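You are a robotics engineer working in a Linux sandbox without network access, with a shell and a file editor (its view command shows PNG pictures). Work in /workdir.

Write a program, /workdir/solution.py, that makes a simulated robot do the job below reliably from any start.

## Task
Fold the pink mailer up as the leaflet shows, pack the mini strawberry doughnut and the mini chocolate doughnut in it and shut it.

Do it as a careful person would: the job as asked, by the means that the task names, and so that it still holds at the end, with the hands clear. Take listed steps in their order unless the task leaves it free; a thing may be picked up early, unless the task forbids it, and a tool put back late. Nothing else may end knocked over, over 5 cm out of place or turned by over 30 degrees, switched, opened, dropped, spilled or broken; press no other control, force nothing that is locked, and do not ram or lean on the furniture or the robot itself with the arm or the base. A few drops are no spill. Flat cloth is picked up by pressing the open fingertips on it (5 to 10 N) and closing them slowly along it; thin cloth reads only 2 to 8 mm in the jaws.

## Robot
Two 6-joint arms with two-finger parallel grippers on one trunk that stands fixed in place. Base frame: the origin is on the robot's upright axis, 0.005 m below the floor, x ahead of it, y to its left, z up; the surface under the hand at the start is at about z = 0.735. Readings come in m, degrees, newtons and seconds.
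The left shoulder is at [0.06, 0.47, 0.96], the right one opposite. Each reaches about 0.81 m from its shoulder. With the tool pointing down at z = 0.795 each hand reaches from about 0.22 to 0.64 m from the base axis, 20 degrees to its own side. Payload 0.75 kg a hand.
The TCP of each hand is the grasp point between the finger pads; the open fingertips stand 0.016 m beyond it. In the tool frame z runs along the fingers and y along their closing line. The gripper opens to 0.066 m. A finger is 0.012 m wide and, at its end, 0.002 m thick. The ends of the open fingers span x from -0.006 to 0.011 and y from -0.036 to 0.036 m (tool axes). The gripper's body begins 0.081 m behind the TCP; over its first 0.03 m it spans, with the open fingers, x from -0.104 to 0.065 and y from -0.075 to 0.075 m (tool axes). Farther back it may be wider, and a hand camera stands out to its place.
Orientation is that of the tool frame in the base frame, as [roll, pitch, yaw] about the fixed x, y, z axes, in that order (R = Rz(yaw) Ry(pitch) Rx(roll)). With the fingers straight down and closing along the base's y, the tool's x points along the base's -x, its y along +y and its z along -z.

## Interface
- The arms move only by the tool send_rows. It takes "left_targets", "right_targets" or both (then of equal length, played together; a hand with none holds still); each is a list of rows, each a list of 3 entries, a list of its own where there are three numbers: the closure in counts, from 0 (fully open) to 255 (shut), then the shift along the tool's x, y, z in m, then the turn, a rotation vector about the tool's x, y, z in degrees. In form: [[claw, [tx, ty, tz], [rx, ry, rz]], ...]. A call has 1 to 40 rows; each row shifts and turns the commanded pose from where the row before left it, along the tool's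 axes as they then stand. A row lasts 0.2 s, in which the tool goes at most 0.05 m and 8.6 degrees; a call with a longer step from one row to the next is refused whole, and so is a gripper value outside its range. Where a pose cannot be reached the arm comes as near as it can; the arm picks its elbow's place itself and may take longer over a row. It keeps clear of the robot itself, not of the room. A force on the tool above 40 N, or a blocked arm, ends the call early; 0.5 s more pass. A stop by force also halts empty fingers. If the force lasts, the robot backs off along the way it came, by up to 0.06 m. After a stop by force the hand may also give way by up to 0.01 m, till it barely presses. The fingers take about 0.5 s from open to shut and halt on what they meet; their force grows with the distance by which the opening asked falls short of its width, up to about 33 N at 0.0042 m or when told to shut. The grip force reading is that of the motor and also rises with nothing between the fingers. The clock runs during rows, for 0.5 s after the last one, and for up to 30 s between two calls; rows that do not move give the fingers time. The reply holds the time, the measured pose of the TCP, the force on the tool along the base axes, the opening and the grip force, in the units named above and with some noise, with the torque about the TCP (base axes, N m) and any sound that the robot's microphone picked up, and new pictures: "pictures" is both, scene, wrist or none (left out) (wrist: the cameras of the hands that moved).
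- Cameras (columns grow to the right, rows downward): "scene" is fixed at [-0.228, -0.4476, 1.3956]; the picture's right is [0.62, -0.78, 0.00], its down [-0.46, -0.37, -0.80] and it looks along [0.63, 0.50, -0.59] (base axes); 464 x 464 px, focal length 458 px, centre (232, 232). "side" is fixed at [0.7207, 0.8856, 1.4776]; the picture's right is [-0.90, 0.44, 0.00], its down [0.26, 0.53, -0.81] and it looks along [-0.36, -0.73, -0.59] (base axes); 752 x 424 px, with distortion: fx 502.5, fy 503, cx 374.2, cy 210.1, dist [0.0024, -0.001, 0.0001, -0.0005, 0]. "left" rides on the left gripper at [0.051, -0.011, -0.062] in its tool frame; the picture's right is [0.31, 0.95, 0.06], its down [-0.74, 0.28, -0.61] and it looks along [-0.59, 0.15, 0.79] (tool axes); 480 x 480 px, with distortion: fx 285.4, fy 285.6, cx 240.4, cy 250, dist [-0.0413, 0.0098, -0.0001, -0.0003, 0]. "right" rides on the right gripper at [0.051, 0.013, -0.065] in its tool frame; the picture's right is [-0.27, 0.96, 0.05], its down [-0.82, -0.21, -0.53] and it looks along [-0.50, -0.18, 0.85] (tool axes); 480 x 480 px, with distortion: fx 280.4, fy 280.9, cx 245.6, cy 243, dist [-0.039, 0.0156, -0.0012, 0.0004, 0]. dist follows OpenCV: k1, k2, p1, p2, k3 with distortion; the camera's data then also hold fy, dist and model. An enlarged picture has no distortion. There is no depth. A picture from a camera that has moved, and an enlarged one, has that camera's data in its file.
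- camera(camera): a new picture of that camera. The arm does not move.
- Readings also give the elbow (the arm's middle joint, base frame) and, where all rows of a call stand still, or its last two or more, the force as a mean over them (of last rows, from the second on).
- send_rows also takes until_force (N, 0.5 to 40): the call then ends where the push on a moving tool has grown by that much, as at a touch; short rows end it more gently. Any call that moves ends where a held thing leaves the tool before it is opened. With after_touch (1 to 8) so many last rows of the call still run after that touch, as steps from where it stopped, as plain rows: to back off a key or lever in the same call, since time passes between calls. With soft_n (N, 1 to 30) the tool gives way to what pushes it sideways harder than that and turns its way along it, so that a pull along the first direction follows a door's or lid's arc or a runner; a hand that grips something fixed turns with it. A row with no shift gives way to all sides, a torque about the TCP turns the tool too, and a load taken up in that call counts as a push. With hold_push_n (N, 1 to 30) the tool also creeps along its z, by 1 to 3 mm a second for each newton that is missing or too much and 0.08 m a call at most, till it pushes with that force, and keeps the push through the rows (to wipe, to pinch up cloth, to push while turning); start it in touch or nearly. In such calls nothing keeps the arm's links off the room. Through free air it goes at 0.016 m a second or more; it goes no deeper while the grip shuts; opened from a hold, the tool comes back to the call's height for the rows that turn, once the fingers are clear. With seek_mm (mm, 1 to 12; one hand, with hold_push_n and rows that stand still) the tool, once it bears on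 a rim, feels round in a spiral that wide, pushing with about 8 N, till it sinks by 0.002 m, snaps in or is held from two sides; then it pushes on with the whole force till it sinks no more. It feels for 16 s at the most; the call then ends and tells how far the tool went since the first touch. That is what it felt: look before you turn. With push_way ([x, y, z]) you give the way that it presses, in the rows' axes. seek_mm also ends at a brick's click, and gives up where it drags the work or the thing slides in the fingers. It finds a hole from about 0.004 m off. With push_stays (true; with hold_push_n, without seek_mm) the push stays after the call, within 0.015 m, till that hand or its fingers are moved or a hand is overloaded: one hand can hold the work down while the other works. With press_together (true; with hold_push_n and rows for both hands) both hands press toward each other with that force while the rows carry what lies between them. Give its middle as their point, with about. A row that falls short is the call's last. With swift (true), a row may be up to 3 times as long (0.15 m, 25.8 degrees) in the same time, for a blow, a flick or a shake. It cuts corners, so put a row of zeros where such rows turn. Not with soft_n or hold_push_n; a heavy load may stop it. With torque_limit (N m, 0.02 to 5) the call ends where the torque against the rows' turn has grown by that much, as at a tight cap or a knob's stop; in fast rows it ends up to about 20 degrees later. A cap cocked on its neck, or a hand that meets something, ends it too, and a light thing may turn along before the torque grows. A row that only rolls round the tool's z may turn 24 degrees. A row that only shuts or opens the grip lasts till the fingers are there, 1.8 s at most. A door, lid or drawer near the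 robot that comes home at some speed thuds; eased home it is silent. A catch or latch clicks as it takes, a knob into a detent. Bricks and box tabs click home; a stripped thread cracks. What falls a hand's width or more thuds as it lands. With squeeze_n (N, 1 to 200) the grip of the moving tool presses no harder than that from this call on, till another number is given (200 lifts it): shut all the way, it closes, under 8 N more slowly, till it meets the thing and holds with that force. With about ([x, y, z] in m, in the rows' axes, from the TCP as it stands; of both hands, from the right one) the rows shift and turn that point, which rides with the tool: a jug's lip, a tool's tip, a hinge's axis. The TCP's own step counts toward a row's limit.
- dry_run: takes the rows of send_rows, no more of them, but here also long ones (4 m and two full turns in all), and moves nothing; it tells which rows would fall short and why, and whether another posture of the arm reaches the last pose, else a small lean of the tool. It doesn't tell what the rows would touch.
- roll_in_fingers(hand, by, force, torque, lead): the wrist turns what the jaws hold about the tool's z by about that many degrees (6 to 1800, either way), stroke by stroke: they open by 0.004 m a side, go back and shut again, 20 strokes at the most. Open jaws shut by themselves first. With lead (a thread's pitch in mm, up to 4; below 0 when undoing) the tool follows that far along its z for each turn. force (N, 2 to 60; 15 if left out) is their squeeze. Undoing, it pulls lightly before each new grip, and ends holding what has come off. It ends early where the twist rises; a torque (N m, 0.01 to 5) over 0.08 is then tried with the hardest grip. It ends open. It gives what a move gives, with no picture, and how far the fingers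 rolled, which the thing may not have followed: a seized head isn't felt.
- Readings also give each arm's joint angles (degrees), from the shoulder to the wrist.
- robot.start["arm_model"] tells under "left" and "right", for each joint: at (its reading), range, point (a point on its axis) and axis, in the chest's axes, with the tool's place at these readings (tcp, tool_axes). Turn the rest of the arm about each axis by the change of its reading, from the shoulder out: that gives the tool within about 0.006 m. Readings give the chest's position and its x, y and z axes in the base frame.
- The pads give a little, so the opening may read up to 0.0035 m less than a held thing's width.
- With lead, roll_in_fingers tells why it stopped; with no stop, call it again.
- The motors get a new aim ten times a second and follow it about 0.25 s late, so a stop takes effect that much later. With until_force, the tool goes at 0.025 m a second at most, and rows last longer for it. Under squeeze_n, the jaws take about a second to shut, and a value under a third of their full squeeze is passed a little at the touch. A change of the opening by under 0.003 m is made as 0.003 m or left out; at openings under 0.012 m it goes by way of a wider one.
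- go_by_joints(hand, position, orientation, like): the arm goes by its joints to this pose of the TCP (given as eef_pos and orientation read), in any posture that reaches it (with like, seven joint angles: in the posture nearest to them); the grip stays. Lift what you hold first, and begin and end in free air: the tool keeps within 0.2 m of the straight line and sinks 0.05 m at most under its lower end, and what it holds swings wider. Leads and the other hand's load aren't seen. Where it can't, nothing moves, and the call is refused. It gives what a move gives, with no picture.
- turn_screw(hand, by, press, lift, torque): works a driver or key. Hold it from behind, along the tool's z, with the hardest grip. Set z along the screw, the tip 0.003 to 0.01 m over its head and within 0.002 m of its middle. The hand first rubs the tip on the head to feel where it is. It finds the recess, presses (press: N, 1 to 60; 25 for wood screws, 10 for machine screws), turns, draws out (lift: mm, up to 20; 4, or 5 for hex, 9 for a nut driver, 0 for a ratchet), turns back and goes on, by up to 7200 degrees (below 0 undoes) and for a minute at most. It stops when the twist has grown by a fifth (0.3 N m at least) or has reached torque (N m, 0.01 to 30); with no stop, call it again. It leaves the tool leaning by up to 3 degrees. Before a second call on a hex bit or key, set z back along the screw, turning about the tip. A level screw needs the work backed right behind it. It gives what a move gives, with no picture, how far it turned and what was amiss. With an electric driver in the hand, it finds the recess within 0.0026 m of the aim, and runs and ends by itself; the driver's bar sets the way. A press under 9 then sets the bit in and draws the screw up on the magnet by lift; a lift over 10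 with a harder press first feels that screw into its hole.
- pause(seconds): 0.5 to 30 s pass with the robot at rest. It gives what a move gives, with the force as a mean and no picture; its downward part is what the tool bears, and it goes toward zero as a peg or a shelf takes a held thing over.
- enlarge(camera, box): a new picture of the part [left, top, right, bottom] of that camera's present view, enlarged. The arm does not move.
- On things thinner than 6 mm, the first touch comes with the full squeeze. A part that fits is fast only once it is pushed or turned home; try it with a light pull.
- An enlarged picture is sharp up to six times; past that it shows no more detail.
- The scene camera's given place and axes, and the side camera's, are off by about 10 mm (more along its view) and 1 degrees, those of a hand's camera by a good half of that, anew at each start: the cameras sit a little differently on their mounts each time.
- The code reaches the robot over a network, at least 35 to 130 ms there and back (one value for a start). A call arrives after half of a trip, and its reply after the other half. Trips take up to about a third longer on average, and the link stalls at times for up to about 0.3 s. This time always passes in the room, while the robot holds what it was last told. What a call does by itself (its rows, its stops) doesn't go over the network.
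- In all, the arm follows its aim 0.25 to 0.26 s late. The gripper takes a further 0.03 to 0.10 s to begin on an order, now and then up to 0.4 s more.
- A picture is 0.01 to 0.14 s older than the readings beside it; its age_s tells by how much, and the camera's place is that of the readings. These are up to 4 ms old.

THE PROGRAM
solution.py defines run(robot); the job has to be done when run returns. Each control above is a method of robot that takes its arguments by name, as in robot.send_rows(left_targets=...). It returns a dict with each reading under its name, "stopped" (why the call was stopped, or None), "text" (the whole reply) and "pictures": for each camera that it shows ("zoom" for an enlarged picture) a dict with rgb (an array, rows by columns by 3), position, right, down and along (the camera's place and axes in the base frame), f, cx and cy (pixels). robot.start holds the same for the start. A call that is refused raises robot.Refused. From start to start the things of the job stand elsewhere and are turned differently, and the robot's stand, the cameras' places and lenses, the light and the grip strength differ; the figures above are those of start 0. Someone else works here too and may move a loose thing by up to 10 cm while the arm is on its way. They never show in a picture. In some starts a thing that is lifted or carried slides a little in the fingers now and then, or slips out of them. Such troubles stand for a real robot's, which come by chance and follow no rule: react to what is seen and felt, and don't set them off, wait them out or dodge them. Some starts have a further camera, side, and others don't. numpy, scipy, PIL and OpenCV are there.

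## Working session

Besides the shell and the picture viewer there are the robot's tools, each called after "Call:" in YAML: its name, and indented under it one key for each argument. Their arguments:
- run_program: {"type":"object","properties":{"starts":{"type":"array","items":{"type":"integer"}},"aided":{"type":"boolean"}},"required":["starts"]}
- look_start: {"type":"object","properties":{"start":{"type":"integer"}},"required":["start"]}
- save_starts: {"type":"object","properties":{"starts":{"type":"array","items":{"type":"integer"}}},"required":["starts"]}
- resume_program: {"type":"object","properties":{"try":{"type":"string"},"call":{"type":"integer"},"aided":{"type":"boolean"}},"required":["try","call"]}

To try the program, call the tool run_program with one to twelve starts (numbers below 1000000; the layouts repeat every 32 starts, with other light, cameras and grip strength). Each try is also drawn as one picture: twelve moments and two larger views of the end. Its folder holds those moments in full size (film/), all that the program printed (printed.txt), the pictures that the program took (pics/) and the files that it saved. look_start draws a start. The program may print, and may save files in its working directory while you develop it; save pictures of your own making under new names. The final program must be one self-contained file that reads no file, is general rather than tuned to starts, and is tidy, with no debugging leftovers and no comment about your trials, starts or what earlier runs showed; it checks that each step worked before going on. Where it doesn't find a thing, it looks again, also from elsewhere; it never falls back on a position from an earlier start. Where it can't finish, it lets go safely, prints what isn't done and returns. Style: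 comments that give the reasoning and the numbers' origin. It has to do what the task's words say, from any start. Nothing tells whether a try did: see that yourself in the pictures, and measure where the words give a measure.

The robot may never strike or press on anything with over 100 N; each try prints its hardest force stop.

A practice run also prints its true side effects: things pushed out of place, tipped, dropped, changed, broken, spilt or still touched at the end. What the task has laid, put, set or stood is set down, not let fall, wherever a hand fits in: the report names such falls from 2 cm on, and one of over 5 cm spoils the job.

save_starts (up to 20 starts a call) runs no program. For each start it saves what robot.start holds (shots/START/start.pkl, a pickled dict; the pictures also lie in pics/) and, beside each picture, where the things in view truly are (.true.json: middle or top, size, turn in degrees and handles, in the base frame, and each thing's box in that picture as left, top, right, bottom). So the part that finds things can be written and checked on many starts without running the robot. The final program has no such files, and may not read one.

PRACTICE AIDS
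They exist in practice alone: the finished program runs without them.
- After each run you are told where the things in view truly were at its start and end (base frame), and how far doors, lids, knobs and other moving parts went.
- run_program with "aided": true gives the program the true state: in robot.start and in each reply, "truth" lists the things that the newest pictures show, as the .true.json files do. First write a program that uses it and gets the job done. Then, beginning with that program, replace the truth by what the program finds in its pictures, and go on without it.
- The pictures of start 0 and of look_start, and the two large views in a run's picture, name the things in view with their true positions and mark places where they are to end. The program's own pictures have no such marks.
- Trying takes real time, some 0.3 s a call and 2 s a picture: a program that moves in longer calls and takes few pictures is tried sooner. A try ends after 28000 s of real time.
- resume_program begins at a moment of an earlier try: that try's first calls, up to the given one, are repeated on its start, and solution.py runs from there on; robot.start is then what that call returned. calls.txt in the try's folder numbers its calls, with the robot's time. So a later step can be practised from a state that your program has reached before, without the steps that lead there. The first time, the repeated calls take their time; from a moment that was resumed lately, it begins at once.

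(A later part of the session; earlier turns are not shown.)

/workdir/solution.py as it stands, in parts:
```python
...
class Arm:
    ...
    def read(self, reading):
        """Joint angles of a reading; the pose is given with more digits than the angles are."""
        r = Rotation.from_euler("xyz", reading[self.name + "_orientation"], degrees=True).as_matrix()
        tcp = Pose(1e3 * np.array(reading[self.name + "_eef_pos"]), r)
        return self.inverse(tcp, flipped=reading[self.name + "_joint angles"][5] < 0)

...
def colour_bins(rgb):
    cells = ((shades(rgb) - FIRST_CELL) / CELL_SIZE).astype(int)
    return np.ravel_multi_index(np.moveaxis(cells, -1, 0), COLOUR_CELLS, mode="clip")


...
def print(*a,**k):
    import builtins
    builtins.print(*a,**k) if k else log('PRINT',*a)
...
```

```bash
cd /workdir; cat src/a_geom.py src/b_arm.py src/c_mailer.py
```

```text
"""Folds the pink mailer, packs the two doughnuts and shuts the lid.

Lengths are in mm and angles in degrees (joint angles in radians) unless a name says otherwise.
"""
import re
from collections import namedtuple
from contextlib import suppress
from functools import lru_cache
from heapq import heappop, heappush
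from itertools import islice, product

import cv2
import numpy as np
from scipy.ndimage import gaussian_filter, gaussian_filter1d
from scipy.optimize import least_squares
from scipy.spatial.transform import Rotation

X, Y, Z = np.eye(3)
NO_FORCE = (0, 0, 0)


class Trouble(Exception):
    """A step cannot be done, or did not work."""


def vec(*values):
    return np.array(values, float)


def unit(v):
    return np.asarray(v, float) / np.linalg.norm(v)


def turn(axis, degrees):
    return spin(axis, np.radians(degrees))


def spin(axis, radians):
    x, y, z = axis
    k = np.array([[0, -z, y], [z, 0, -x], [-y, x, 0]], float)
    return np.eye(3) + np.sin(radians) * k + (1 - np.cos(radians)) * k @ k


def turn_between(r0, r1):
    """Rotation vector (degrees, in r0's axes) that leads from r0 to r1."""
    return Rotation.from_matrix(r0.T @ r1).as_rotvec(degrees=True)


class Pose:
    """A rigid motion; calling it moves points."""

    def __init__(self, p=(0, 0, 0), r=np.eye(3)):
        self.p, self.r = np.asarray(p, float), r

    def __call__(self, points):
        return np.asarray(points, float) @ self.r.T + self.p

    def __mul__(self, other):
        return Pose(self(other.p), self.r @ other.r)

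    def inverse(self):
        return Pose(-self.p @ self.r, self.r.T)


def small_motion(six):
    return Pose(six[:3], cv2.Rodrigues(np.radians(six[3:]))[0])


def aim(azimuth, dip, roll=0, lean=0):
    """Tool orientation that points along `azimuth`, `dip` below the level.

    At roll 0 the jaws close level and the hand camera hangs below. `lean` then tips
    the whole hand toward -x.
    """
    level = np.column_stack([-Z, Y, X])
    return turn(Y, -lean) @ turn(Z, azimuth) @ turn(Y, dip) @ level @ turn(Z, roll)


# ---------------------------------------------------------------- arms

# Link sizes, from robot.start["arm_model"].
UPPER_ARM = vec(59.55, 0, 300)
FOREARM, WRIST_TO_TCP = 300.0, 200.0
ELBOW_STRAIGHT = np.arctan2(UPPER_ARM[0], UPPER_ARM[2])
# The joints' ranges, less a margin for the offsets that commands are given.
Q_LOW = np.radians([-170, -100, 15, -170, -100, -170])
Q_HIGH = np.radians([170, 68, 175, 170, 123, 170])
FINGERTIP = vec(2.1, 0, 16)  # the middle between the finger ends, in the tool frame
OPEN = 66.0
# The joints give way like springs (N mm per radian), so a force is had by aiming beyond.
JOINT_STIFFNESS = 1e3 * vec(100, 265, 227, 25, 80, 10)

# The hand as boxes, from the fingertips: rail, camera, bracket, body and wrist.
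HAND_BOXES = np.array([((-27, 23), (-75, 75), (-127, -97)), ((42, 63), (-22, 22), (-97, -77)),
                       ((-114, -62), (-25, 25), (-160, -110)), ((-37, 33), (-35, 35), (-236, -127))], float)
HAND_POINTS = np.vstack([np.stack(np.meshgrid(*[np.linspace(*span, 4) for span in box]), -1).reshape(-1, 3)
                         for box in HAND_BOXES] + [np.zeros(3)])
# The hand camera's place, from the fingertips, and the middle of the part of its view that the fingers leave free.
CAMERA, SIGHT = vec(49, 0, -80), vec(-0.42, 0, 0.9)
# The plate that carries the arms overhangs the table: its front, underside and top.
PLATE_FRONT, PLATE_LOW, PLATE_TOP = 168, 785, 833

# Ways round an obstacle for the left hand, shortest first.
DETOURS = sorted((vec(*d) for d in product((0, -60, -120, 60), (0, 70, 140), (0, 50, 110))), key=np.linalg.norm)

Step = namedtuple("Step", "q width force")


class Arm:
    """Kinematics of one arm, its errors, and what it was last told."""

    def __init__(self, name, reading):
        self.name = name
        self.side = 1 if name == "left" else -1
        self.shoulder = vec(60, 470 * self.side, 960.2)
        self.q_error = np.zeros(6)  # true joint angles less the read ones
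        self.base_error = np.zeros(3)
        self.camera_error = np.zeros(6)
        self.colour_counts = None  # how often each colour has shown in this hand's pictures, on and beside the mailer
        self.palette = None  # for each colour, how likely it is the mailer's
        self.now = Step(self.read(reading), 1e3 * reading[name + "_width"], np.zeros(3))
        self.loaded = False  # whether it holds a doughnut
        self.command = self.now.q
        self.last_moved = self.now.q
        self.heading = np.zeros(6)  # the way in which each joint last moved

    def links(self, q):
        """The pose of each link at its joint, then that of the TCP."""
        waist = Pose(self.shoulder, spin(Z, q[0]))
        upper = waist * Pose(r=spin(Y, q[1]))
        elbow = upper * Pose(UPPER_ARM, spin(Y, q[2]))
        forearm = elbow * Pose(FOREARM * Z, spin(Z, q[3]))
        wrist = forearm * Pose(r=spin(Y, q[4]))
        flange = wrist * Pose(r=spin(Z, q[5]))
        return waist, upper, elbow, forearm, wrist, flange, flange * Pose(WRIST_TO_TCP * Z)

    def tcp(self, q):
        return self.links(q)[-1]

    def inverse(self, tcp, flipped=False):
        """Joint angles for a TCP pose, with the wrist bent the usual way or flipped."""
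        w = tcp.p - WRIST_TO_TCP * tcp.r[:, 2] - self.shoulder
        upper = np.linalg.norm(UPPER_ARM)
        far = min(np.linalg.norm(w), upper + FOREARM - 0.01)
        slope = np.arctan2(np.hypot(w[0], w[1]), w[2])
        q0 = np.arctan2(w[1], w[0])
        q1 = slope - np.arccos((upper**2 + far**2 - FOREARM**2) / (2 * upper * far)) - ELBOW_STRAIGHT
        q2 = slope + np.arccos((FOREARM**2 + far**2 - upper**2) / (2 * FOREARM * far)) - q1
        m = (spin(Z, q0) @ spin(Y, q1 + q2)).T @ tcp.r
        q3, q4, q5 = np.arctan2(m[1, 2], m[0, 2]), np.arccos(min(m[2, 2], 1)), np.arctan2(m[2, 1], -m[2, 0])
        if flipped:
            q3, q4, q5 = q3 - np.copysign(np.pi, q3), -q4, q5 - np.copysign(np.pi, q5)
        return vec(q0, q1, q2, q3, q4, q5)

    def read(self, reading):
        """Joint angles of a reading; the pose is given with more digits than the angles are."""
        r = Rotation.from_euler("xyz", reading[self.name + "_orientation"], degrees=True).as_matrix()
        tcp = Pose(1e3 * np.array(reading[self.name + "_eef_pos"]), r)
        return self.inverse(tcp, flipped=reading[self.name + "_joint angles"][5] < 0)

    def as_read(self, q):
        d, m = np.degrees(q), -self.side
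        return [m * d[0], d[1], 0.0, d[2], m * d[3], d[4], m * d[5]]

    def true_tcp(self, q):
        return Pose(self.base_error) * self.tcp(q + self.q_error)

    def tip(self, q):
        """Where the fingertips truly are when the joints read q."""
        return self.true_tcp(q) * Pose(FINGERTIP)

    def solve(self, tip, flipped=False):
        tcp = Pose(-self.base_error) * tip * Pose(-FINGERTIP)
        q = self.inverse(tcp, flipped) - self.q_error
        if (q < Q_LOW).any() or (q > Q_HIGH).any():
            raise Trouble(f"the {self.name} hand cannot reach {tip.p.round()} (joints {np.degrees(q).round()})")
        return q

    def between(self, start, goal, stride=1):
        """Even steps of the joints, each short enough for `stride` rows."""
        count = 1 + int(np.abs(goal - start).max() / np.radians(10 * stride))
        while True:
            qs = np.linspace(start, goal, count + 1)
            tcps = [self.tcp(q) for q in qs]
            excess = max(max(np.linalg.norm(b.p - a.p) / 25, np.linalg.norm(turn_between(a.r, b.r)) / 5.5)
                         for a, b in zip(tcps, tcps[1:])) / stride
            if excess < 1:
                return qs[1:]
            count = 1 + int(count * excess)

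    def joint_torques(self, links, point, force, joints=6):
        axes = (Z, Y, Y, Z, Y, Z)
        return vec(*[np.cross(point - link.p, force) @ link.r @ axis * (j < joints)
                     for j, (link, axis) in enumerate(zip(links, axes))])

    def aim_for(self, step):
        """The joint command under which the arm comes to rest at step.q, pushing with step.force."""
        q, links = step.q, self.links(step.q)
        # Each link's mass (kg) and its centre; they give the sag and the load-dependent friction.
        masses = ((1, 0.79, (20, 0, 226)), (2, 0.32, (0, 0, 106)), (3, 0.41, (0, 0, -49)),
                  (4, 0.2, (0, 0, 70)), (5, 0.6, (-25, 0, 110)))
        weight = 1e-3 * sum(self.joint_torques(links, links[k](c), -9.81 * m * Z, k + 1) for k, m, c in masses)
        sag = vec(0, 0.172, 0.15, 0.5, 0, 0) * weight
        friction = vec(0.17, 0.55 + 0.068 * abs(weight[1]), 0.45, 0.24, 0.26, 0.2)
        change = q - self.last_moved
        moves = (np.abs(change) > 1e-3) | (change * self.heading > 0)
        self.heading = np.where(moves, np.sign(change), self.heading)
        self.last_moved = np.where(moves, q, self.last_moved)
        push = self.joint_torques(links, links[-1](FINGERTIP), step.force) / JOINT_STIFFNESS
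        return q + np.radians(friction * self.heading - sag) + push

    def row(self, step):
        """The row that leads from the last command to this step."""
        before = self.tcp(self.command)
        self.command, self.now = self.aim_for(step), step
        after = self.tcp(self.command)
        closure = float(np.clip(255 * (1 - step.width / OPEN), 0, 255))
        return [closure, (1e-3 * (after.p - before.p) @ before.r).tolist(), turn_between(before.r, after.r).tolist()]


def adjoin(q, other):
    """Whether the joints get from one pose to a near one without one of them having to swing round."""
    return np.abs(q - other).max() < 1


def hand_gap(tip, width, points):
    """How far a hand, with its tapering fingers and what may be between them, keeps from the points."""
    half = width / 2
    fingers = [((-x, x), (-y, y), z) for x, y, z in (
        (max(half, 9), half + 6, (-25, 0)), (19, half + 20, (-60, -25)), (28, half + 28, (-97, -60)))]
    boxes, local = np.vstack([HAND_BOXES, fingers]), tip.inverse()(points)[:, None]
    return np.maximum(boxes[..., 0] - local, local - boxes[..., 1]).max(2).min()


def plate_gap(points):
    return np.maximum(points[:, 0] - PLATE_FRONT, points[:, 2] - PLATE_TOP).min()


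def leaflet_gap(leaflet, points):
    """How far points are from the leaflet, an A3 sheet that leans back by 27 degrees."""
    x, y, z = leaflet.inverse()(points).T
    return np.max([0.45 * z - 0.89 * x, np.abs(y) - 210, z - 265], axis=0)


class Rig:
    """Plays joint paths on the robot. things() gives the table's height and points on what stands on it."""

    def __init__(self, robot, things):
        self.robot = robot
        self.reading = robot.start
        self.arms = {1: Arm("left", robot.start), -1: Arm("right", robot.start)}
        self.leaflet = self.table_sides = None
        self.things = things

    def room(self, arm, q):
        """How far a hand keeps from the leaflet and from the robot's plate.

        The robot itself refuses to come within about 10 mm of its plate, going by its readings.
        """
        true, read = arm.tip(q)(HAND_POINTS), arm.tcp(q)(HAND_POINTS + FINGERTIP)
        gap = min(plate_gap(true), plate_gap(read) - 9)
        return min(gap, leaflet_gap(self.leaflet, true).min()) if self.leaflet else gap

    def on_table(self, points):
        """How far points are inside the table's edges; it runs from 440 mm before the leaflet to 160 mm behind."""
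        x, y, _ = self.leaflet.inverse()(points).T
        return np.min([x + 440, 160 - x, y - self.table_sides[0], self.table_sides[1] - y], axis=0)

    def clearance(self, arm, width):
        """A function of the joint angles: how far the hand then keeps from everything."""
        table, points = self.things()
        other = self.arms[-arm.side]
        points = np.vstack([points, other.tip(other.now.q)(HAND_POINTS)])

        def gap(q):
            tip = arm.tip(q)
            return min(self.room(arm, q), hand_gap(tip, width, points), tip(HAND_POINTS)[:, 2].min() - table)

        return gap

    def route(self, arm, goal, width):
        """Joint angles that lead to the goal 20 mm clear of everything, by the shortest detour that is needed."""
        start, gap = arm.now.q, self.clearance(arm, width)
        needed, best = min(20, gap(start) - 3, gap(goal) - 3), (-np.inf, None)
        for offset, share in product(DETOURS, (0.5, 0.2, 0.8)):
            via = start + share * (goal - start)
            try:
                via = arm.solve(Pose(offset * (1, arm.side, 1)) * arm.tip(via), via[4] < 0) if offset.any() else via
            except Trouble:
                continue
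            qs, least = np.vstack([arm.between(start, via, 2), arm.between(via, goal, 2)]), np.inf
            for q in qs:
                least = min(least, gap(q))
                if least <= best[0]:
                    break
            else:
                best = least, via
            if best[0] >= needed:
                break
        return np.vstack([arm.between(start, best[1]), arm.between(best[1], goal)])

    def call(self, control, **arguments):
        try:
            self.reading = control(**arguments)
        except self.robot.Refused as refusal:
            raise Trouble(f"a move was refused: {refusal}") from None

    def sync(self, arm):
        """Rows are relative and their errors add up; an absolute move makes the command known again."""
        tcp = arm.tcp(arm.command)
        self.call(self.robot.go_by_joints, hand=arm.name, position=(1e-3 * tcp.p).tolist(),
                  orientation=Rotation.from_matrix(tcp.r).as_euler("xyz", degrees=True).tolist(),
                  like=arm.as_read(arm.command))

    def play(self, paths, **options):
        """paths: {arm: steps}. One more row at the end lets the joints arrive."""
        done, count = 0, 1 + max(len(path) for path in paths.values())
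        while done < count:
            batch = range(done, min(done + 40, count))
            rows = {arm.name + "_targets": [arm.row(path[min(i, len(path) - 1)]) for i in batch]
                    for arm, path in paths.items()}
            self.call(self.robot.send_rows, **rows, **options)
            text, stopped = self.reading["text"], self.reading["stopped"]
            if not stopped and "out of reach" not in text:
                done = batch.stop
                continue
            for arm in paths:
                arm.command = arm.read(self.reading)
                arm.now = Step(arm.command, arm.now.width, np.zeros(3))
                self.sync(arm)
            # Card that brushes both fingers counts as held, so it may "leave the tool" harmlessly.
            row = re.search(r"stopped in row (\d+).*left the tool", text)
            if not row:
                raise Trouble(f"a move was cut short: {stopped or 'out of reach'}")
            for arm in paths:
                if arm.loaded:
                    arm.loaded = False
                    raise Trouble("a doughnut has slipped out")
            done += int(row.group(1))

    def width(self, arm):
        return 1e3 * self.reading[arm.name + "_width"]


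class To(namedtuple("To", "p r width force finger", defaults=(None, None, None, None, 0))):
    """A waypoint; what is left out stays as it is.

    p is the middle between the fingertips, or with finger = +1 or -1 the end of the pad
    on that side of the tool's y. force is what the hand is to push with.
    """

    def middle(self, r, width):
        return vec(*self.p) - r[:, 1] * self.finger * width / 2

    def moved(self, offset):
        return self._replace(p=vec(*self.p) + offset)

    def back(self, distance, width=None):
        """The same pose drawn back along the fingers, without the push."""
        return self._replace(p=vec(*self.p) - distance * self.r[:, 2], force=NO_FORCE,
                             width=self.width if width is None else width)


def sighting(target, azimuth, dip, distance, roll=0, lean=0):
    """The waypoint from which the hand camera sees a point from that far."""
    r = aim(azimuth, dip, roll, lean)
    return To(vec(*target) - r @ (CAMERA + distance * SIGHT), r, OPEN)


class Hand:
    """An arm as seen from a frame on the table.

    With mirror = -1 the frame's y is turned round, so that a move written for the left
    side of the mailer serves the right side too.
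    """

    def __init__(self, rig, arm, frame, mirror):
        self.rig, self.arm, self.frame = rig, arm, frame
        self.flip = np.diag([1.0, mirror, 1.0])

    def to_base(self, p, r):
        return self.frame() * Pose(self.flip @ p, self.flip @ r @ self.flip)

    def from_base(self, pose):
        local = self.frame().inverse() * pose
        return Pose(self.flip @ local.p, self.flip @ local.r @ self.flip)

    def pose(self):
        return self.from_base(self.arm.tip(self.arm.now.q))

    def measured(self):
        return self.from_base(self.arm.tip(self.arm.read(self.rig.reading)))

    def solve(self, p, r, flipped, margin=-3):
        tip = self.to_base(p, r)
        q = self.arm.solve(tip, flipped)
        if self.rig.room(self.arm, q) < margin:
            raise Trouble(f"the {self.arm.name} hand has no room at {tip.p.round()}")
        return q

    def gap(self, way):
        """How far the hand keeps from everything at a waypoint."""
        return self.rig.clearance(self.arm, way.width)(self.solve(way.middle(way.r, way.width), way.r, False))

    def joints(self, way, flipped=False):
        """The joint angles for a waypoint if the hand reaches it with some room to spare, else None."""
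        try:
            q = self.solve(way.middle(way.r, way.width or 0), way.r, flipped, margin=6)
        except Trouble:
            return None
        return q if np.all((q > Q_LOW + 0.03) & (q < Q_HIGH - 0.03)) and abs(q[4]) > 0.2 else None

    def can(self, way, flipped=False):
        return self.joints(way, flipped) is not None

    def path(self, ways, pace):
        """Steps along straight lines through the waypoints, `pace` mm a row at most."""
        last, here, steps = self.arm.now, self.pose(), []
        for way in ways:
            r = here.r if way.r is None else way.r
            width = last.width if way.width is None else way.width
            p = here.p if way.p is None else way.middle(r, width)
            force = last.force if way.force is None else self.frame().r @ self.flip @ way.force
            swing = turn_between(here.r, r)
            count = int(np.ceil(max(1, np.linalg.norm(p - here.p) / pace, np.linalg.norm(swing) / 5,
                                    np.linalg.norm(force - last.force) / 6,
                                    abs(way.finger * (width - last.width)) / 6)))
            q = last.q
            for t in np.arange(1, count + 1) / count:
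                between = here.r @ Rotation.from_rotvec(t * swing, degrees=True).as_matrix()
                q, before = self.solve(here.p + t * (p - here.p), between, q[4] < 0), q
                if not adjoin(q, before):
                    raise Trouble(f"the {self.arm.name} wrist would have to flip over")
                steps.append(Step(q, last.width + t * (width - last.width), last.force + t * (force - last.force)))
            last, here = steps[-1], Pose(p, r)
        return steps

    def move(self, *ways, pace=8, dwell=0.0, **options):
        steps = self.path(ways, pace)
        self.rig.play({self.arm: steps + steps[-1:] * round(dwell / 0.2)}, **options)

    def move_to_first(self, places, pace, **options):
        """Goes straight to the first of the places that it can get to, if there is one."""
        for place in places:
            try:
                steps = self.path([To(place)], pace)
            except Trouble:
                continue
            self.rig.play({self.arm: steps}, **options)
            return

    def travel(self, way, flipped=False):
        """Goes through free air, with all joints turning evenly."""
        start = self.arm.now
        width = start.width if way.width is None else way.width
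        goal = self.solve(way.middle(way.r, width), way.r, flipped)
        steps = [Step(q, width, np.zeros(3)) for q in self.rig.route(self.arm, goal, max(width, self.width()))]
        if flipped != (start.q[4] < 0):
            # Rows cannot tell the two bends of the wrist apart, so the straight wrist is passed by an absolute move.
            self.rig.play({self.arm: [start] + [step for step in steps if step.q[4] * np.sign(goal[4]) < -0.2]})
            steps = [step for step in steps if step.q[4] * np.sign(goal[4]) > 0.2] or steps[-1:]
            self.arm.row(steps[0])
            self.rig.sync(self.arm)
        self.rig.play({self.arm: steps})
        self.rig.sync(self.arm)

    def lane(self, start, goal):
        """Level waypoints for a held doughnut, round what stands on the table and off its brink, if there is a way.

        This is an A* search in steps of 25 mm and 15 degrees, in which every mm of missing room costs 8 mm of way.
        """
        def way(node):
            return To(start.p + (*node[:2], 0), turn(Z, node[2]) @ start.r)

        gap, last = self.rig.clearance(self.arm, 54), self.joints(goal)
        seen, queue = {}, [(0, 0, [(0, 0, 0)])]
        while queue and len(seen) < 4000 and last is not None:
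            _, cost, nodes = heappop(queue)
            if nodes[-1] in seen:
                continue
            here = way(nodes[-1])
            q = seen[nodes[-1]] = self.joints(here)
            if q is None or not adjoin(q, seen[nodes[-2:][0]]):
                continue
            room, brink = gap(q), self.rig.on_table(self.arm.tip(q).p)
            if room < 4 or brink < 10:
                continue
            left = np.linalg.norm(goal.p - here.p) + np.linalg.norm(turn_between(here.r, goal.r))
            if left < 26 and adjoin(q, last):
                return [way(node) for node in nodes] + [goal]
            cost += 8 * max(15 - room, (70 - brink) / 4, 0)
            for step in product((-25, 0, 25), (-25, 0, 25), (-15, 0, 15)):
                total = cost + np.linalg.norm(step)
                heappush(queue, (total + 2 * left, total, nodes + [tuple(np.add(nodes[-1], step))]))
        return []

    def in_place(self):
        """The hand is normally within 7 mm of its aim; more means that it is blocked or has slipped off."""
        return np.linalg.norm(self.measured().p - self.pose().p) < 10

    def check_place(self):
        if not self.in_place():
            raise Trouble(f"the {self.arm.name} hand is blocked or has slipped off")

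    def shift(self, offset, **options):
        self.move(To(force=NO_FORCE), To(self.pose().p + offset), **options)

    def width(self):
        return self.rig.width(self.arm)


# ---------------------------------------------------------------- the mailer

# The mailer's frame lies on the table under the middle of its floor: u points to the lid,
# v to the left. The sizes were measured on rectified pictures of the flat blank.
CARD = 2.7
FLOOR_U, FLOOR_V = 47.4, 93.2
EAR_V, EAR_END = 89.85, 133.7
TOP_V, INNER_V, INNER_END = 164.3, 171.15, 240.7
LID_U, FLAP_U, FLAP_END, WING_V = 118.5, 210.0, 275.8, 82.0
BLANK_MIDDLE = vec(50, 0, 0)  # its centre of area

Panel = namedtuple("Panel", "parent pivot axis outline")


def both_halves(half):
    return half + [(u, -v) for u, v in half[::-1] if v]


def make_panels():
    """Panels by name, parents first. Names of paired panels carry their side, +1 for the left."""
    panels = {
        "floor": Panel(None, (0, 0), Z, both_halves([(-FLOOR_U, FLOOR_V), (FLOOR_U, FLOOR_V)])),
        "front": Panel("floor", (-FLOOR_U, 0), Y, both_halves(
            [(-107.5, 0), (-109.1, 5.8), (-113, 9.6), (-118.4, 11.2), (-118.4, EAR_V), (-FLOOR_U, EAR_V)])),
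        "back": Panel("floor", (FLOOR_U, 0), -Y, both_halves([(FLOOR_U, EAR_V), (LID_U, EAR_V)])),
        "lid": Panel("back", (LID_U, 0), -Y, both_halves([(LID_U, WING_V), (FLAP_U, WING_V)])),
        "flap": Panel("lid", (FLAP_U, 0), -Y, both_halves(
            [(FLAP_U, 78), (253.5, 77.9), (261.2, 76.4), (268.5, 72), (274, 64), (FLAP_END, 55)])),
    }
    ear = [(50.9, EAR_V), (50.9, 129.3), (55, EAR_END), (100.7, EAR_END), (115.4, 108.8), (116.5, EAR_V)]
    wing = [(122, WING_V), (122.8, 93), (126, 103.5), (130, 111), (139.5, 124.7), (148, 134),
            (160.3, 144.5), (181.8, 144.6), (204.8, WING_V)]
    inner = [(-45, INNER_V), (-42, INNER_END), (-10.4, INNER_END), (-8.1, 243.8),
             (8.1, 243.8), (10.4, INNER_END), (42, INNER_END), (45, INNER_V)]
    for side in (1, -1):
        for name, parent, hinge, outline in (
                ("front ear", "front", EAR_V, [(-u, v) for u, v in ear]),
                ("back ear", "back", EAR_V, ear),
                ("wing", "lid", WING_V, wing),
                ("outer", "floor", FLOOR_V, [(-49.2, FLOOR_V), (-49.2, TOP_V), (49.2, TOP_V), (49.2, FLOOR_V)]),
                ("top", ("outer", side), TOP_V, [(-45, TOP_V), (-45, INNER_V), (45, INNER_V), (45, TOP_V)]),
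                ("inner", ("top", side), INNER_V, inner)):
            panels[name, side] = Panel(parent, (0, side * hinge), side * X, [(u, side * v) for u, v in outline])
    return panels


PANELS = make_panels()


@lru_cache(256)
def crease(name, angle):
    """The motion of a panel against its parent; creases turn about the middle of the card."""
    panel = PANELS[name]
    pivot, r = vec(*panel.pivot, CARD / 2), turn(panel.axis, angle)
    return Pose(pivot - r @ pivot, r)


def frame_at(place):
    return Pose(vec(*place[:3]), turn(Z, place[3]))


class Mailer:
    """Where the mailer lies and how far each crease is folded."""

    def __init__(self, place):
        self.place = vec(*place)  # x, y, z and yaw
        self.rock = np.zeros(6)  # a fit may let it tip a little off the table
        self.angles = dict.fromkeys(PANELS, 0.0)

    def frame(self):
        return frame_at(self.place)

    def panel_poses(self):
        """For each panel, the motion from its place in the flat blank to the base frame."""
        poses = {None: self.frame() * small_motion(self.rock)}
        for name, panel in PANELS.items():
            poses[name] = poses[panel.parent] * crease(name, self.angles[name])
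        del poses[None]
        return poses
```

```bash
cd /workdir && OMP_NUM_THREADS=1 python3 - <<'E'
exec(open('dev/env.py').read())
print(np.bincount(colour_bins(np.zeros((0,3),np.float32)),minlength=5))
E
cat dev/go; dev/go None 2>&1 | tail -5; tail -5 solution.py; mkdir -p keep/src074; cp src/* keep/src074/
```

```text
[0 0 0 0 0]
#!/bin/sh
# dev/go "args of chain"
(cat /workdir/dev/x.py; echo "def run(robot): chain(robot,$1)") | /workdir/dev/mk
        K=list(CHAIN)
        for k in K[K.index(state.split('/')[1])+1 if state else 0:K.index(until)+1]: getattr(j,CHAIN[k])(); j.save(k)
        j.note('end',zoom=1)
    dev_run(exp,robot,state)
def run(robot): chain(robot,None)
```

Call:
run_program:
  starts: [98,100,101,103,107,110,116,118,125,127,97,102]

```text
start 98: the program ran to its end; ended at 1431 s after 701 calls; force stops 0; side effects: none; picture: runs/074_start98/film.png
truly, at the start (base frame, m): pink mailer middle [0.271, -0.044, 0.729], turned -91.0 degrees; mini strawberry doughnut middle [0.351, -0.298, 0.741], turned 116.0 degrees; pink mailer inside top [0.275, -0.044, 0.73], turned -91.0 degrees; mini chocolate doughnut middle [0.452, 0.161, 0.741], turned 64.0 degrees; pink mailer left back ear middle [0.355, 0.065, 0.729], turned to 0.0 degrees (shut 90.0, open 0.0); pink mailer left outer wall middle [0.274, 0.085, 0.729], turned to -0.0 degrees (shut 90.0, open 0.0); pink mailer left wall top middle [0.275, 0.124, 0.729], turned to -0.0 degrees (shut 90.0, open 0.0); pink mailer left lid wing middle [0.437, 0.06, 0.729], turned to 0.0 degrees (shut 90.0, open 0.0); pink mailer left inner wall middle [0.276, 0.162, 0.729], turned to -0.0 degrees (shut 90.0, open 0.0); pink mailer back wall middle [0.354, -0.046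, 0.729], turned to -0.0 degrees (shut 90.0, open 0.0); pink mailer left front ear middle [0.192, 0.069, 0.729], turned to -0.0 degrees (shut 90.0, open 0.0); pink mailer lid middle [0.435, -0.048, 0.729], turned to -0.0 degrees (shut 90.0, open 0.0); leaflet middle [0.635, -0.167, 0.86], turned -101.0 degrees; pink mailer right lid wing middle [0.431, -0.156, 0.729], turned to 0.0 degrees (shut 90.0, open 0.0); pink mailer right back ear middle [0.35, -0.157, 0.729], turned to 0.0 degrees (shut 90.0, open 0.0); pink mailer right inner wall middle [0.266, -0.25, 0.729], turned to -0.0 degrees (shut 90.0, open 0.0)
truly, at the end (base frame, m): pink mailer middle [0.315, 0.032, 0.729], turned -45.0 degrees; mini strawberry doughnut middle [0.356, -0.39, 0.741], turned 116.0 degrees; pink mailer inside top [0.318, 0.035, 0.73], turned -45.0 degrees; mini chocolate doughnut middle [0.351, 0.199, 0.741], turned 93.0 degrees; pink mailer left lid wing middle [0.27, 0.14, 0.844], turned to 1.4 degrees (shut 90.0, open 0.0); pink mailer tuck flap middle [0.347, 0.064, 0.923], turned to -0.0 degrees (shut 90.0, open 0.0); pink mailer lid middle [0.348, 0.065, 0.846], turned to 0.5 degrees (shut 90.0, open 0.0); pink mailer left wall top middle [0.251, 0.096, 0.799], turned to 94.3 degrees (shut 90.0, open 0.0); pink mailer right wall top middle [0.379, -0.031, 0.799], turned to 94.8 degrees (shut 90.0, open 0.0); pink mailer right lid wing middle [0.425, -0.01, 0.844], turned to -1.3 degrees (shut 90.0, open 0.0); pink mailer left back ear middle [0.269, 0.114, 0.762], turned to 89.4 degrees (shut 90.0, open 0.0); pink mailer right front ear middle [0.361, -0.05, 0.762], turned to 89.4 degrees (shut 90.0, open 0.0); pink mailer left outer wall middle [0.249, 0.098, 0.764],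 turned to 89.6 degrees (shut 90.0, open 0.0); pink mailer right outer wall middle [0.382, -0.033, 0.764], turned to 89.6 degrees (shut 90.0, open 0.0); pink mailer left inner wall middle [0.254, 0.093, 0.764], turned to 85.1 degrees (shut 90.0, open 0.0); pink mailer right inner wall middle [0.377, -0.028, 0.764], turned to 84.6 degrees (shut 90.0, open 0.0)
truly, parts that move: pink mailer left back ear turns from 90 (shut) to 0 (open) degrees: 0 at the start, -1.2 to 155 on the way, 89.4 at the end; pink mailer left outer wall turns from 90 (shut) to 0 (open) degrees: -0 at the start, -0 to 90.6 on the way, 89.6 at the end; pink mailer left wall top turns from 90 (shut) to 0 (open) degrees: -0 at the start, -0 to 99.5 on the way, 94.3 at the end; pink mailer left lid wing turns from 90 (shut) to 0 (open) degrees: 0 at the start, -1.2 to 2.7 on the way, 1.4 at the end; pink mailer left inner wall turns from 90 (shut) to 0 (open) degrees: -0 at the start, -0.1 to 100.1 on the way, 85.1 at the end; pink mailer back wall turns from 90 (shut) to 0 (open) degrees: -0 at the start, -0 to 135.6 on the way, 90.4 at the end; pink mailer left front ear turns from 90 (shut) to 0 (open) degrees: -0 at the start, -1.7 to 163.2 on the way, 89.8 at the end; pink mailer lid turns from 90 (shut) to 0 (open) degrees: -0 at the start, -0.8 to 0.5 on the way, 0.5 at the end

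start 100: the program ran to its end; ended at 1435 s after 691 calls; force stops 0; side effects: none; picture: runs/074_start100/film.png
truly, at the start (base frame, m): pink mailer middle [0.3, 0.021, 0.732], turned -100.0 degrees; mini strawberry doughnut middle [0.514, 0.235, 0.745], turned -5.0 degrees; pink mailer inside top [0.304, 0.02, 0.733], turned -100.0 degrees; mini chocolate doughnut middle [0.407, -0.319, 0.745], turned 138.0 degrees; pink mailer right back ear middle [0.361, -0.102, 0.732], turned to 0.0 degrees (shut 90.0, open 0.0); pink mailer right outer wall middle [0.278, -0.106, 0.732], turned to -0.0 degrees (shut 90.0, open 0.0); pink mailer right wall top middle [0.271, -0.144, 0.732], turned to -0.0 degrees (shut 90.0, open 0.0); pink mailer right inner wall middle [0.265, -0.182, 0.732], turned to -0.0 degrees (shut 90.0, open 0.0); pink mailer right lid wing middle [0.442, -0.113, 0.732], turned to 0.0 degrees (shut 90.0, open 0.0); pink mailer left outer wall middle [0.322, 0.148, 0.732], turned to -0.0 degrees (shut 90.0, open 0.0); pink mailer left back ear middle [0.399, 0.116, 0.732], turned to 0.0 degrees (shut 90.0, open 0.0); pink mailer right front ear middle [0.201, -0.074, 0.732], turned to -0.0 degrees (shut 90.0, open 0.0); pink mailer back wall middle [0.382, 0.007, 0.732], turned to -0.0 degrees (shut 90.0, open 0.0); pink mailer left wall top middle [0.329, 0.187, 0.732], turned to -0.0 degrees (shut 90.0, open 0.0); pink mailer left front ear middle [0.239, 0.144, 0.732], turned to -0.0 degrees (shut 90.0, open 0.0); pink mailer left inner wall middle [0.335, 0.224, 0.732], turned to -0.0 degrees (shut 90.0, open 0.0)
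truly, at the end (base frame, m): pink mailer middle [0.375, 0.014, 0.732], turned -87.0 degrees; mini strawberry doughnut middle [0.378, 0.052, 0.748], turned -178.0 degrees; pink mailer inside top [0.379, 0.014, 0.733], turned -87.0 degrees; mini chocolate doughnut middle [0.377, -0.024, 0.748], turned -178.0 degrees; pink mailer left wall top middle [0.371, 0.104, 0.803], turned to 94.8 degrees (shut 90.0, open 0.0); pink mailer right wall top middle [0.379, -0.076, 0.803], turned to 94.8 degrees (shut 90.0, open 0.0); pink mailer left outer wall middle [0.371, 0.107, 0.768], turned to 89.6 degrees (shut 90.0, open 0.0); pink mailer left lid wing middle [0.374, 0.091, 0.776], turned to 101.3 degrees (shut 90.0, open 0.0); pink mailer right outer wall middle [0.379, -0.08, 0.768], turned to 89.6 degrees (shut 90.0, open 0.0); pink mailer left inner wall middle [0.371, 0.1, 0.768], turned to 84.6 degrees (shut 90.0, open 0.0); pink mailer left front ear middle [0.344, 0.102, 0.766], turned to 89.4 degrees (shut 90.0, open 0.0); pink mailer right front ear middle [0.352, -0.078, 0.766], turned to 89.4 degrees (shut 90.0, open 0.0); pink mailer right lid wing middle [0.381, -0.063, 0.776], turned to 101.1 degrees (shut 90.0, open 0.0); pink mailer left back ear middle [0.397, 0.105, 0.765], turned to 89.4 degrees (shut 90.0, open 0.0); pink mailer right inner wall middle [0.379, -0.073, 0.768], turned to 84.6 degrees (shut 90.0, open 0.0); pink mailer right back ear middle [0.405, -0.075, 0.765], turned to 89.4 degrees (shut 90.0, open 0.0)
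truly, parts that move: pink mailer right back ear turns from 90 (shut) to 0 (open) degrees: 0 at the start, -4.9 to 153.9 on the way, 89.4 at the end; pink mailer right outer wall turns from 90 (shut) to 0 (open) degrees: -0 at the start, -0 to 90.5 on the way, 89.6 at the end; pink mailer right wall top turns from 90 (shut) to 0 (open) degrees: -0 at the start, -0.1 to 99.4 on the way, 94.8 at the end; pink mailer right inner wall turns from 90 (shut) to 0 (open) degrees: -0 at the start, -0 to 99.4 on the way, 84.6 at the end; pink mailer right lid wing turns from 90 (shut) to 0 (open) degrees: 0 at the start, -16.8 to 171.9 on the way, 101.1 at the end; pink mailer left outer wall turns from 90 (shut) to 0 (open) degrees: -0 at the start, -0 to 90.7 on the way, 89.6 at the end; pink mailer left back ear turns from 90 (shut) to 0 (open) degrees: 0 at the start, -3.8 to 157.1 on the way, 89.4 at the end; pink mailer right front ear turns from 90 (shut) to 0 (open) degrees: -0 at the start, -0.1 to 162.1 on the way, 89.4 at the end

start 101: the program ran to its end; ended at 1395 s after 653 calls; force stops 0; side effects: none; picture: runs/074_start101/film.png
truly, at the start (base frame, m): pink mailer middle [0.275, 0.015, 0.734], turned -55.0 degrees; mini strawberry doughnut middle [0.501, -0.188, 0.747], turned -165.0 degrees; pink mailer inside top [0.279, 0.017, 0.735], turned -55.0 degrees; mini chocolate doughnut middle [0.234, 0.379, 0.747], turned -82.0 degrees; pink mailer right front ear middle [0.272, -0.122, 0.734], turned to -0.0 degrees (shut 90.0, open 0.0); pink mailer right outer wall middle [0.349, -0.09, 0.734], turned to -0.0 degrees (shut 90.0, open 0.0); pink mailer front wall middle [0.208, -0.032, 0.734], turned to -0.0 degrees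 (shut 90.0, open 0.0); pink mailer left lid wing middle [0.347, 0.197, 0.734], turned to 0.0 degrees (shut 90.0, open 0.0); pink mailer right wall top middle [0.372, -0.122, 0.734], turned to -0.0 degrees (shut 90.0, open 0.0); pink mailer right back ear middle [0.406, -0.029, 0.734], turned to 0.0 degrees (shut 90.0, open 0.0); pink mailer back wall middle [0.343, 0.063, 0.734], turned to -0.0 degrees (shut 90.0, open 0.0); pink mailer left back ear middle [0.278, 0.153, 0.734], turned to 0.0 degrees (shut 90.0, open 0.0); pink mailer right inner wall middle [0.393, -0.153, 0.734], turned to -0.0 degrees (shut 90.0, open 0.0); pink mailer lid middle [0.41, 0.11, 0.734], turned to -0.0 degrees (shut 90.0, open 0.0); pink mailer tuck flap middle [0.473, 0.154, 0.734], turned to -0.0 degrees (shut 90.0, open 0.0); pink mailer left front ear middle [0.145, 0.059, 0.734], turned to -0.0 degrees (shut 90.0, open 0.0)
truly, at the end (base frame, m): pink mailer middle [0.37, -0.05, 0.734], turned -89.0 degrees; mini strawberry doughnut middle [0.371, -0.091, 0.75], turned -180.0 degrees; pink mailer inside top [0.374, -0.049, 0.735], turned -89.0 degrees; mini chocolate doughnut middle [0.372, -0.014, 0.75], turned 93.0 degrees; pink mailer right wall top middle [0.372, -0.14, 0.805], turned to 94.6 degrees (shut 90.0, open 0.0); pink mailer left wall top middle [0.368, 0.041, 0.805], turned to 94.0 degrees (shut 90.0, open 0.0); pink mailer right outer wall middle [0.372, -0.143, 0.77], turned to 89.6 degrees (shut 90.0, open 0.0); pink mailer left outer wall middle [0.367, 0.044, 0.77], turned to 89.6 degrees (shut 90.0, open 0.0); pink mailer right lid wing middle [0.375, -0.127, 0.778], turned to 101.0 degrees (shut 90.0, open 0.0); pink mailer right front ear middle [0.345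, -0.14, 0.768], turned to 89.4 degrees (shut 90.0, open 0.0); pink mailer right inner wall middle [0.372, -0.136, 0.77], turned to 84.8 degrees (shut 90.0, open 0.0); pink mailer left lid wing middle [0.371, 0.027, 0.778], turned to 101.2 degrees (shut 90.0, open 0.0); pink mailer left inner wall middle [0.368, 0.037, 0.77], turned to 85.4 degrees (shut 90.0, open 0.0); pink mailer right back ear middle [0.398, -0.139, 0.767], turned to 89.4 degrees (shut 90.0, open 0.0); pink mailer left back ear middle [0.394, 0.041, 0.767], turned to 89.4 degrees (shut 90.0, open 0.0); pink mailer lid middle [0.37, -0.05, 0.803], turned to 91.5 degrees (shut 90.0, open 0.0)
truly, parts that move: pink mailer right front ear turns from 90 (shut) to 0 (open) degrees: -0 at the start, -1.1 to 160.1 on the way, 89.4 at the end; pink mailer right outer wall turns from 90 (shut) to 0 (open) degrees: -0 at the start, -0 to 90.5 on the way, 89.6 at the end; pink mailer front wall turns from 90 (shut) to 0 (open) degrees: -0 at the start, -0 to 135.7 on the way, 89.3 at the end; pink mailer left lid wing turns from 90 (shut) to 0 (open) degrees: 0 at the start, -3 to 172 on the way, 101.2 at the end; pink mailer right wall top turns from 90 (shut) to 0 (open) degrees: -0 at the start, -0 to 99.6 on the way, 94.6 at the end; pink mailer right back ear turns from 90 (shut) to 0 (open) degrees: 0 at the start, -2.2 to 152.4 on the way, 89.4 at the end; pink mailer back wall turns from 90 (shut) to 0 (open) degrees: -0 at the start, -0 to 135.9 on the way, 91.1 at the end; pink mailer left back ear turns from 90 (shut) to 0 (open) degrees: 0 at the start, -3.3 to 152.1 on the way, 89.4 at the end

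start 103: the program ran to its end; ended at 1346 s after 653 calls; force stops 0; side effects: none; picture: runs/074_start103/film.png
truly, at the start (base frame, m): pink mailer middle [0.278, 0.076, 0.732], turned -84.0 degrees; mini strawberry doughnut middle [0.412, 0.283, 0.745], turned -161.0 degrees; pink mailer inside top [0.282, 0.077, 0.734], turned -84.0 degrees; mini chocolate doughnut middle [0.473, -0.208, 0.745], turned -158.0 degrees; pink mailer right inner wall middle [0.299, -0.128, 0.732], turned to -0.0 degrees (shut 90.0, open 0.0); pink mailer right wall top middle [0.295, -0.091, 0.732], turned to -0.0 degrees (shut 90.0, open 0.0); pink mailer right outer wall middle [0.291, -0.052, 0.732], turned to -0.0 degrees (shut 90.0, open 0.0); pink mailer right back ear middle [0.37, -0.026, 0.732], turned to 0.0 degrees (shut 90.0, open 0.0); pink mailer right front ear middle [0.208, -0.042, 0.732], turned to -0.0 degrees (shut 90.0, open 0.0); pink mailer right lid wing middle [0.451, -0.015, 0.732], turned to 0.0 degrees (shut 90.0, open 0.0); pink mailer left back ear middle [0.348, 0.195, 0.732], turned to 0.0 degrees (shut 90.0, open 0.0); pink mailer left lid wing middle [0.43, 0.2, 0.732], turned to 0.0 degrees (shut 90.0, open 0.0); pink mailer left outer wall middle [0.265, 0.205, 0.732], turned to -0.0 degrees (shut 90.0, open 0.0); pink mailer left wall top middle [0.262, 0.243, 0.732], turned to -0.0 degrees (shut 90.0, open 0.0); pink mailer back wall middle [0.361, 0.085, 0.732], turned to -0.0 degrees (shut 90.0, open 0.0); pink mailer left inner wall middle [0.258, 0.281, 0.732], turned to -0.0 degrees (shut 90.0, open 0.0)
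truly, at the end (base frame, m): pink mailer middle [0.364, -0.004, 0.732], turned -91.0 degrees; mini strawberry doughnut middle [0.366, 0.037, 0.748], turned 179.0 degrees; mini chocolate doughnut middle [0.366, -0.04, 0.748], turned -3.0 degrees; pink mailer right wall top middle [0.363, -0.094, 0.803], turned to 94.8 degrees (shut 90.0, open 0.0); pink mailer left wall top middle [0.366, 0.087, 0.803], turned to 94.4 degrees (shut 90.0, open 0.0); pink mailer right outer wall middle [0.363, -0.097, 0.768], turned to 89.6 degrees (shut 90.0, open 0.0); pink mailer right lid wing middle [0.366, -0.081, 0.776], turned to 100.3 degrees (shut 90.0, open 0.0); pink mailer right inner wall middle [0.363, -0.09, 0.768], turned to 84.6 degrees (shut 90.0, open 0.0); pink mailer right front ear middle [0.336, -0.093, 0.767], turned to 89.4 degrees (shut 90.0, open 0.0); pink mailer left outer wall middle [0.366, 0.09, 0.768], turned to 89.6 degrees (shut 90.0, open 0.0); pink mailer left lid wing middle [0.368, 0.074, 0.776], turned to 100.6 degrees (shut 90.0, open 0.0); pink mailer left front ear middle [0.339, 0.087, 0.767], turned to 89.4 degrees (shut 90.0, open 0.0); pink mailer left inner wall middle [0.366, 0.083, 0.768], turned to 85.0 degrees (shut 90.0, open 0.0); pink mailer left back ear middle [0.392, 0.086, 0.766], turned to 89.4 degrees (shut 90.0, open 0.0); pink mailer lid middle [0.365, -0.004, 0.801], turned to 91.5 degrees (shut 90.0, open 0.0); pink mailer tuck flap middle [0.32, -0.003, 0.767], turned to 88.1 degrees (shut 90.0, open 0.0)
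truly, parts that move: pink mailer right inner wall turns from 90 (shut) to 0 (open) degrees: -0 at the start, -0 to 107.7 on the way, 84.6 at the end; pink mailer right wall top turns from 90 (shut) to 0 (open) degrees: -0 at the start, -0 to 99.3 on the way, 94.8 at the end; pink mailer right outer wall turns from 90 (shut) to 0 (open) degrees: -0 at the start, -0 to 90.6 on the way, 89.6 at the end; pink mailer right back ear turns from 90 (shut) to 0 (open) degrees: 0 at the start, -2.6 to 155.9 on the way, 89.4 at the end; pink mailer right front ear turns from 90 (shut) to 0 (open) degrees: -0 at the start, -1.3 to 169.9 on the way, 89.4 at the end; pink mailer right lid wing turns from 90 (shut) to 0 (open) degrees: 0 at the start, -1.2 to 170.7 on the way, 100.3 at the end; pink mailer left back ear turns from 90 (shut) to 0 (open) degrees: 0 at the start, -3.3 to 153.1 on the way, 89.4 at the end; pink mailer left lid wing turns from 90 (shut) to 0 (open) degrees: 0 at the start, -17 to 171.3 on the way, 100.6 at the end

start 107: the program ran to its end; ended at 1498 s after 707 calls; force stops 0; side effects: none; picture: runs/074_start107/film.png
truly, at the start (base frame, m): pink mailer middle [0.353, -0.076, 0.733], turned -115.0 degrees; mini strawberry doughnut middle [0.578, -0.342, 0.746], turned -99.0 degrees; pink mailer inside top [0.356, -0.078, 0.734], turned -115.0 degrees; mini chocolate doughnut middle [0.568, 0.105, 0.746], turned -85.0 degrees; pink mailer right lid wing middle [0.455, -0.243, 0.733], turned to 0.0 degrees (shut 90.0, open 0.0); pink mailer right back ear middle [0.38, -0.211, 0.733], turned to 0.0 degrees (shut 90.0, open 0.0); pink mailer lid middle [0.502, -0.146, 0.733], turned to -0.0 degrees (shut 90.0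, open 0.0); pink mailer left front ear middle [0.326, 0.059, 0.733], turned to -0.0 degrees (shut 90.0, open 0.0); pink mailer right wall top middle [0.282, -0.228, 0.733], turned to -0.0 degrees (shut 90.0, open 0.0); pink mailer right outer wall middle [0.298, -0.193, 0.733], turned to -0.0 degrees (shut 90.0, open 0.0); pink mailer right inner wall middle [0.266, -0.262, 0.733], turned to -0.0 degrees (shut 90.0, open 0.0); pink mailer back wall middle [0.428, -0.111, 0.733], turned to -0.0 degrees (shut 90.0, open 0.0); pink mailer left outer wall middle [0.407, 0.041, 0.733], turned to -0.0 degrees (shut 90.0, open 0.0); pink mailer left wall top middle [0.424, 0.076, 0.733], turned to -0.0 degrees (shut 90.0, open 0.0); pink mailer tuck flap middle [0.572, -0.178, 0.733], turned to -0.0 degrees (shut 90.0, open 0.0); pink mailer left inner wall middle [0.44, 0.11, 0.733], turned to -0.0 degrees (shut 90.0, open 0.0)
truly, at the end (base frame, m): pink mailer middle [0.364, -0.033, 0.733], turned -87.0 degrees; mini strawberry doughnut middle [0.367, -0.073, 0.749], turned -89.0 degrees; pink mailer inside top [0.368, -0.033, 0.734], turned -87.0 degrees; mini chocolate doughnut middle [0.359, 0.006, 0.749], turned 2.0 degrees; pink mailer left wall top middle [0.36, 0.057, 0.803], turned to 94.8 degrees (shut 90.0, open 0.0); pink mailer right wall top middle [0.369, -0.123, 0.803], turned to 94.6 degrees (shut 90.0, open 0.0); pink mailer left outer wall middle [0.359, 0.061, 0.768], turned to 89.6 degrees (shut 90.0, open 0.0); pink mailer left lid wing middle [0.363, 0.044, 0.776], turned to 101.2 degrees (shut 90.0, open 0.0); pink mailer right outer wall middle [0.369, -0.126, 0.768], turned to 89.6 degrees (shut 90.0, open 0.0); pink mailer left inner wall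 middle [0.36, 0.054, 0.769], turned to 84.6 degrees (shut 90.0, open 0.0); pink mailer left front ear middle [0.333, 0.056, 0.767], turned to 89.4 degrees (shut 90.0, open 0.0); pink mailer right front ear middle [0.342, -0.124, 0.767], turned to 89.4 degrees (shut 90.0, open 0.0); pink mailer right lid wing middle [0.371, -0.11, 0.776], turned to 100.1 degrees (shut 90.0, open 0.0); pink mailer left back ear middle [0.386, 0.059, 0.766], turned to 89.4 degrees (shut 90.0, open 0.0); pink mailer right inner wall middle [0.369, -0.119, 0.769], turned to 84.8 degrees (shut 90.0, open 0.0); pink mailer right back ear middle [0.395, -0.121, 0.766], turned to 89.4 degrees (shut 90.0, open 0.0)
truly, parts that move: pink mailer right lid wing turns from 90 (shut) to 0 (open) degrees: 0 at the start, -15.6 to 170.4 on the way, 100.1 at the end; pink mailer right back ear turns from 90 (shut) to 0 (open) degrees: 0 at the start, -2.9 to 155 on the way, 89.4 at the end; pink mailer lid turns from 90 (shut) to 0 (open) degrees: -0 at the start, -3.4 to 91.5 on the way, 91.5 at the end; pink mailer left front ear turns from 90 (shut) to 0 (open) degrees: -0 at the start, -1.2 to 165.7 on the way, 89.4 at the end; pink mailer right wall top turns from 90 (shut) to 0 (open) degrees: -0 at the start, -0.1 to 99.5 on the way, 94.6 at the end; pink mailer right outer wall turns from 90 (shut) to 0 (open) degrees: -0 at the start, -0 to 90.5 on the way, 89.6 at the end; pink mailer right inner wall turns from 90 (shut) to 0 (open) degrees: -0 at the start, -0 to 100.6 on the way, 84.8 at the end; pink mailer back wall turns from 90 (shut) to 0 (open) degrees: -0 at the start, -0 to 136.9 on the way, 91.1 at the end

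start 110: the program ran to its end; ended at 1820 s after 925 calls; force stops 0; side effects: none; picture: runs/074_start110/film.png
truly, at the start (base frame, m): pink mailer middle [0.274, -0.198, 0.73], turned -95.0 degrees; mini strawberry doughnut middle [0.462, -0.446, 0.743], turned 130.0 degrees; pink mailer inside top [0.278, -0.199, 0.731], turned -95.0 degrees; mini chocolate doughnut middle [0.479, 0.036, 0.743], turned 135.0 degrees; pink mailer right inner wall middle [0.257, -0.403, 0.73], turned to -0.0 degrees (shut 90.0, open 0.0); pink mailer right wall top middle [0.26, -0.366, 0.73], turned to -0.0 degrees (shut 90.0, open 0.0); pink mailer right outer wall middle [0.263, -0.327, 0.73], turned to -0.0 degrees (shut 90.0, open 0.0); pink mailer right back ear middle [0.346, -0.316, 0.73], turned to 0.0 degrees (shut 90.0, open 0.0); pink mailer right front ear middle [0.184, -0.302, 0.73], turned to -0.0 degrees (shut 90.0, open 0.0); pink mailer right lid wing middle [0.428, -0.32, 0.73], turned to 0.0 degrees (shut 90.0, open 0.0); pink mailer back wall middle [0.357, -0.205, 0.73], turned to -0.0 degrees (shut 90.0, open 0.0); pink mailer front wall middle [0.192, -0.191, 0.73], turned to -0.0 degrees (shut 90.0, open 0.0); pink mailer lid middle [0.438, -0.212, 0.73], turned to -0.0 degrees (shut 90.0, open 0.0); hopper lid middle [0.27, -0.742, 0.745], turned -94.0 degrees; pink mailer tuck flap middle [0.515, -0.219, 0.73], turned to -0.0 degrees (shut 90.0, open 0.0)
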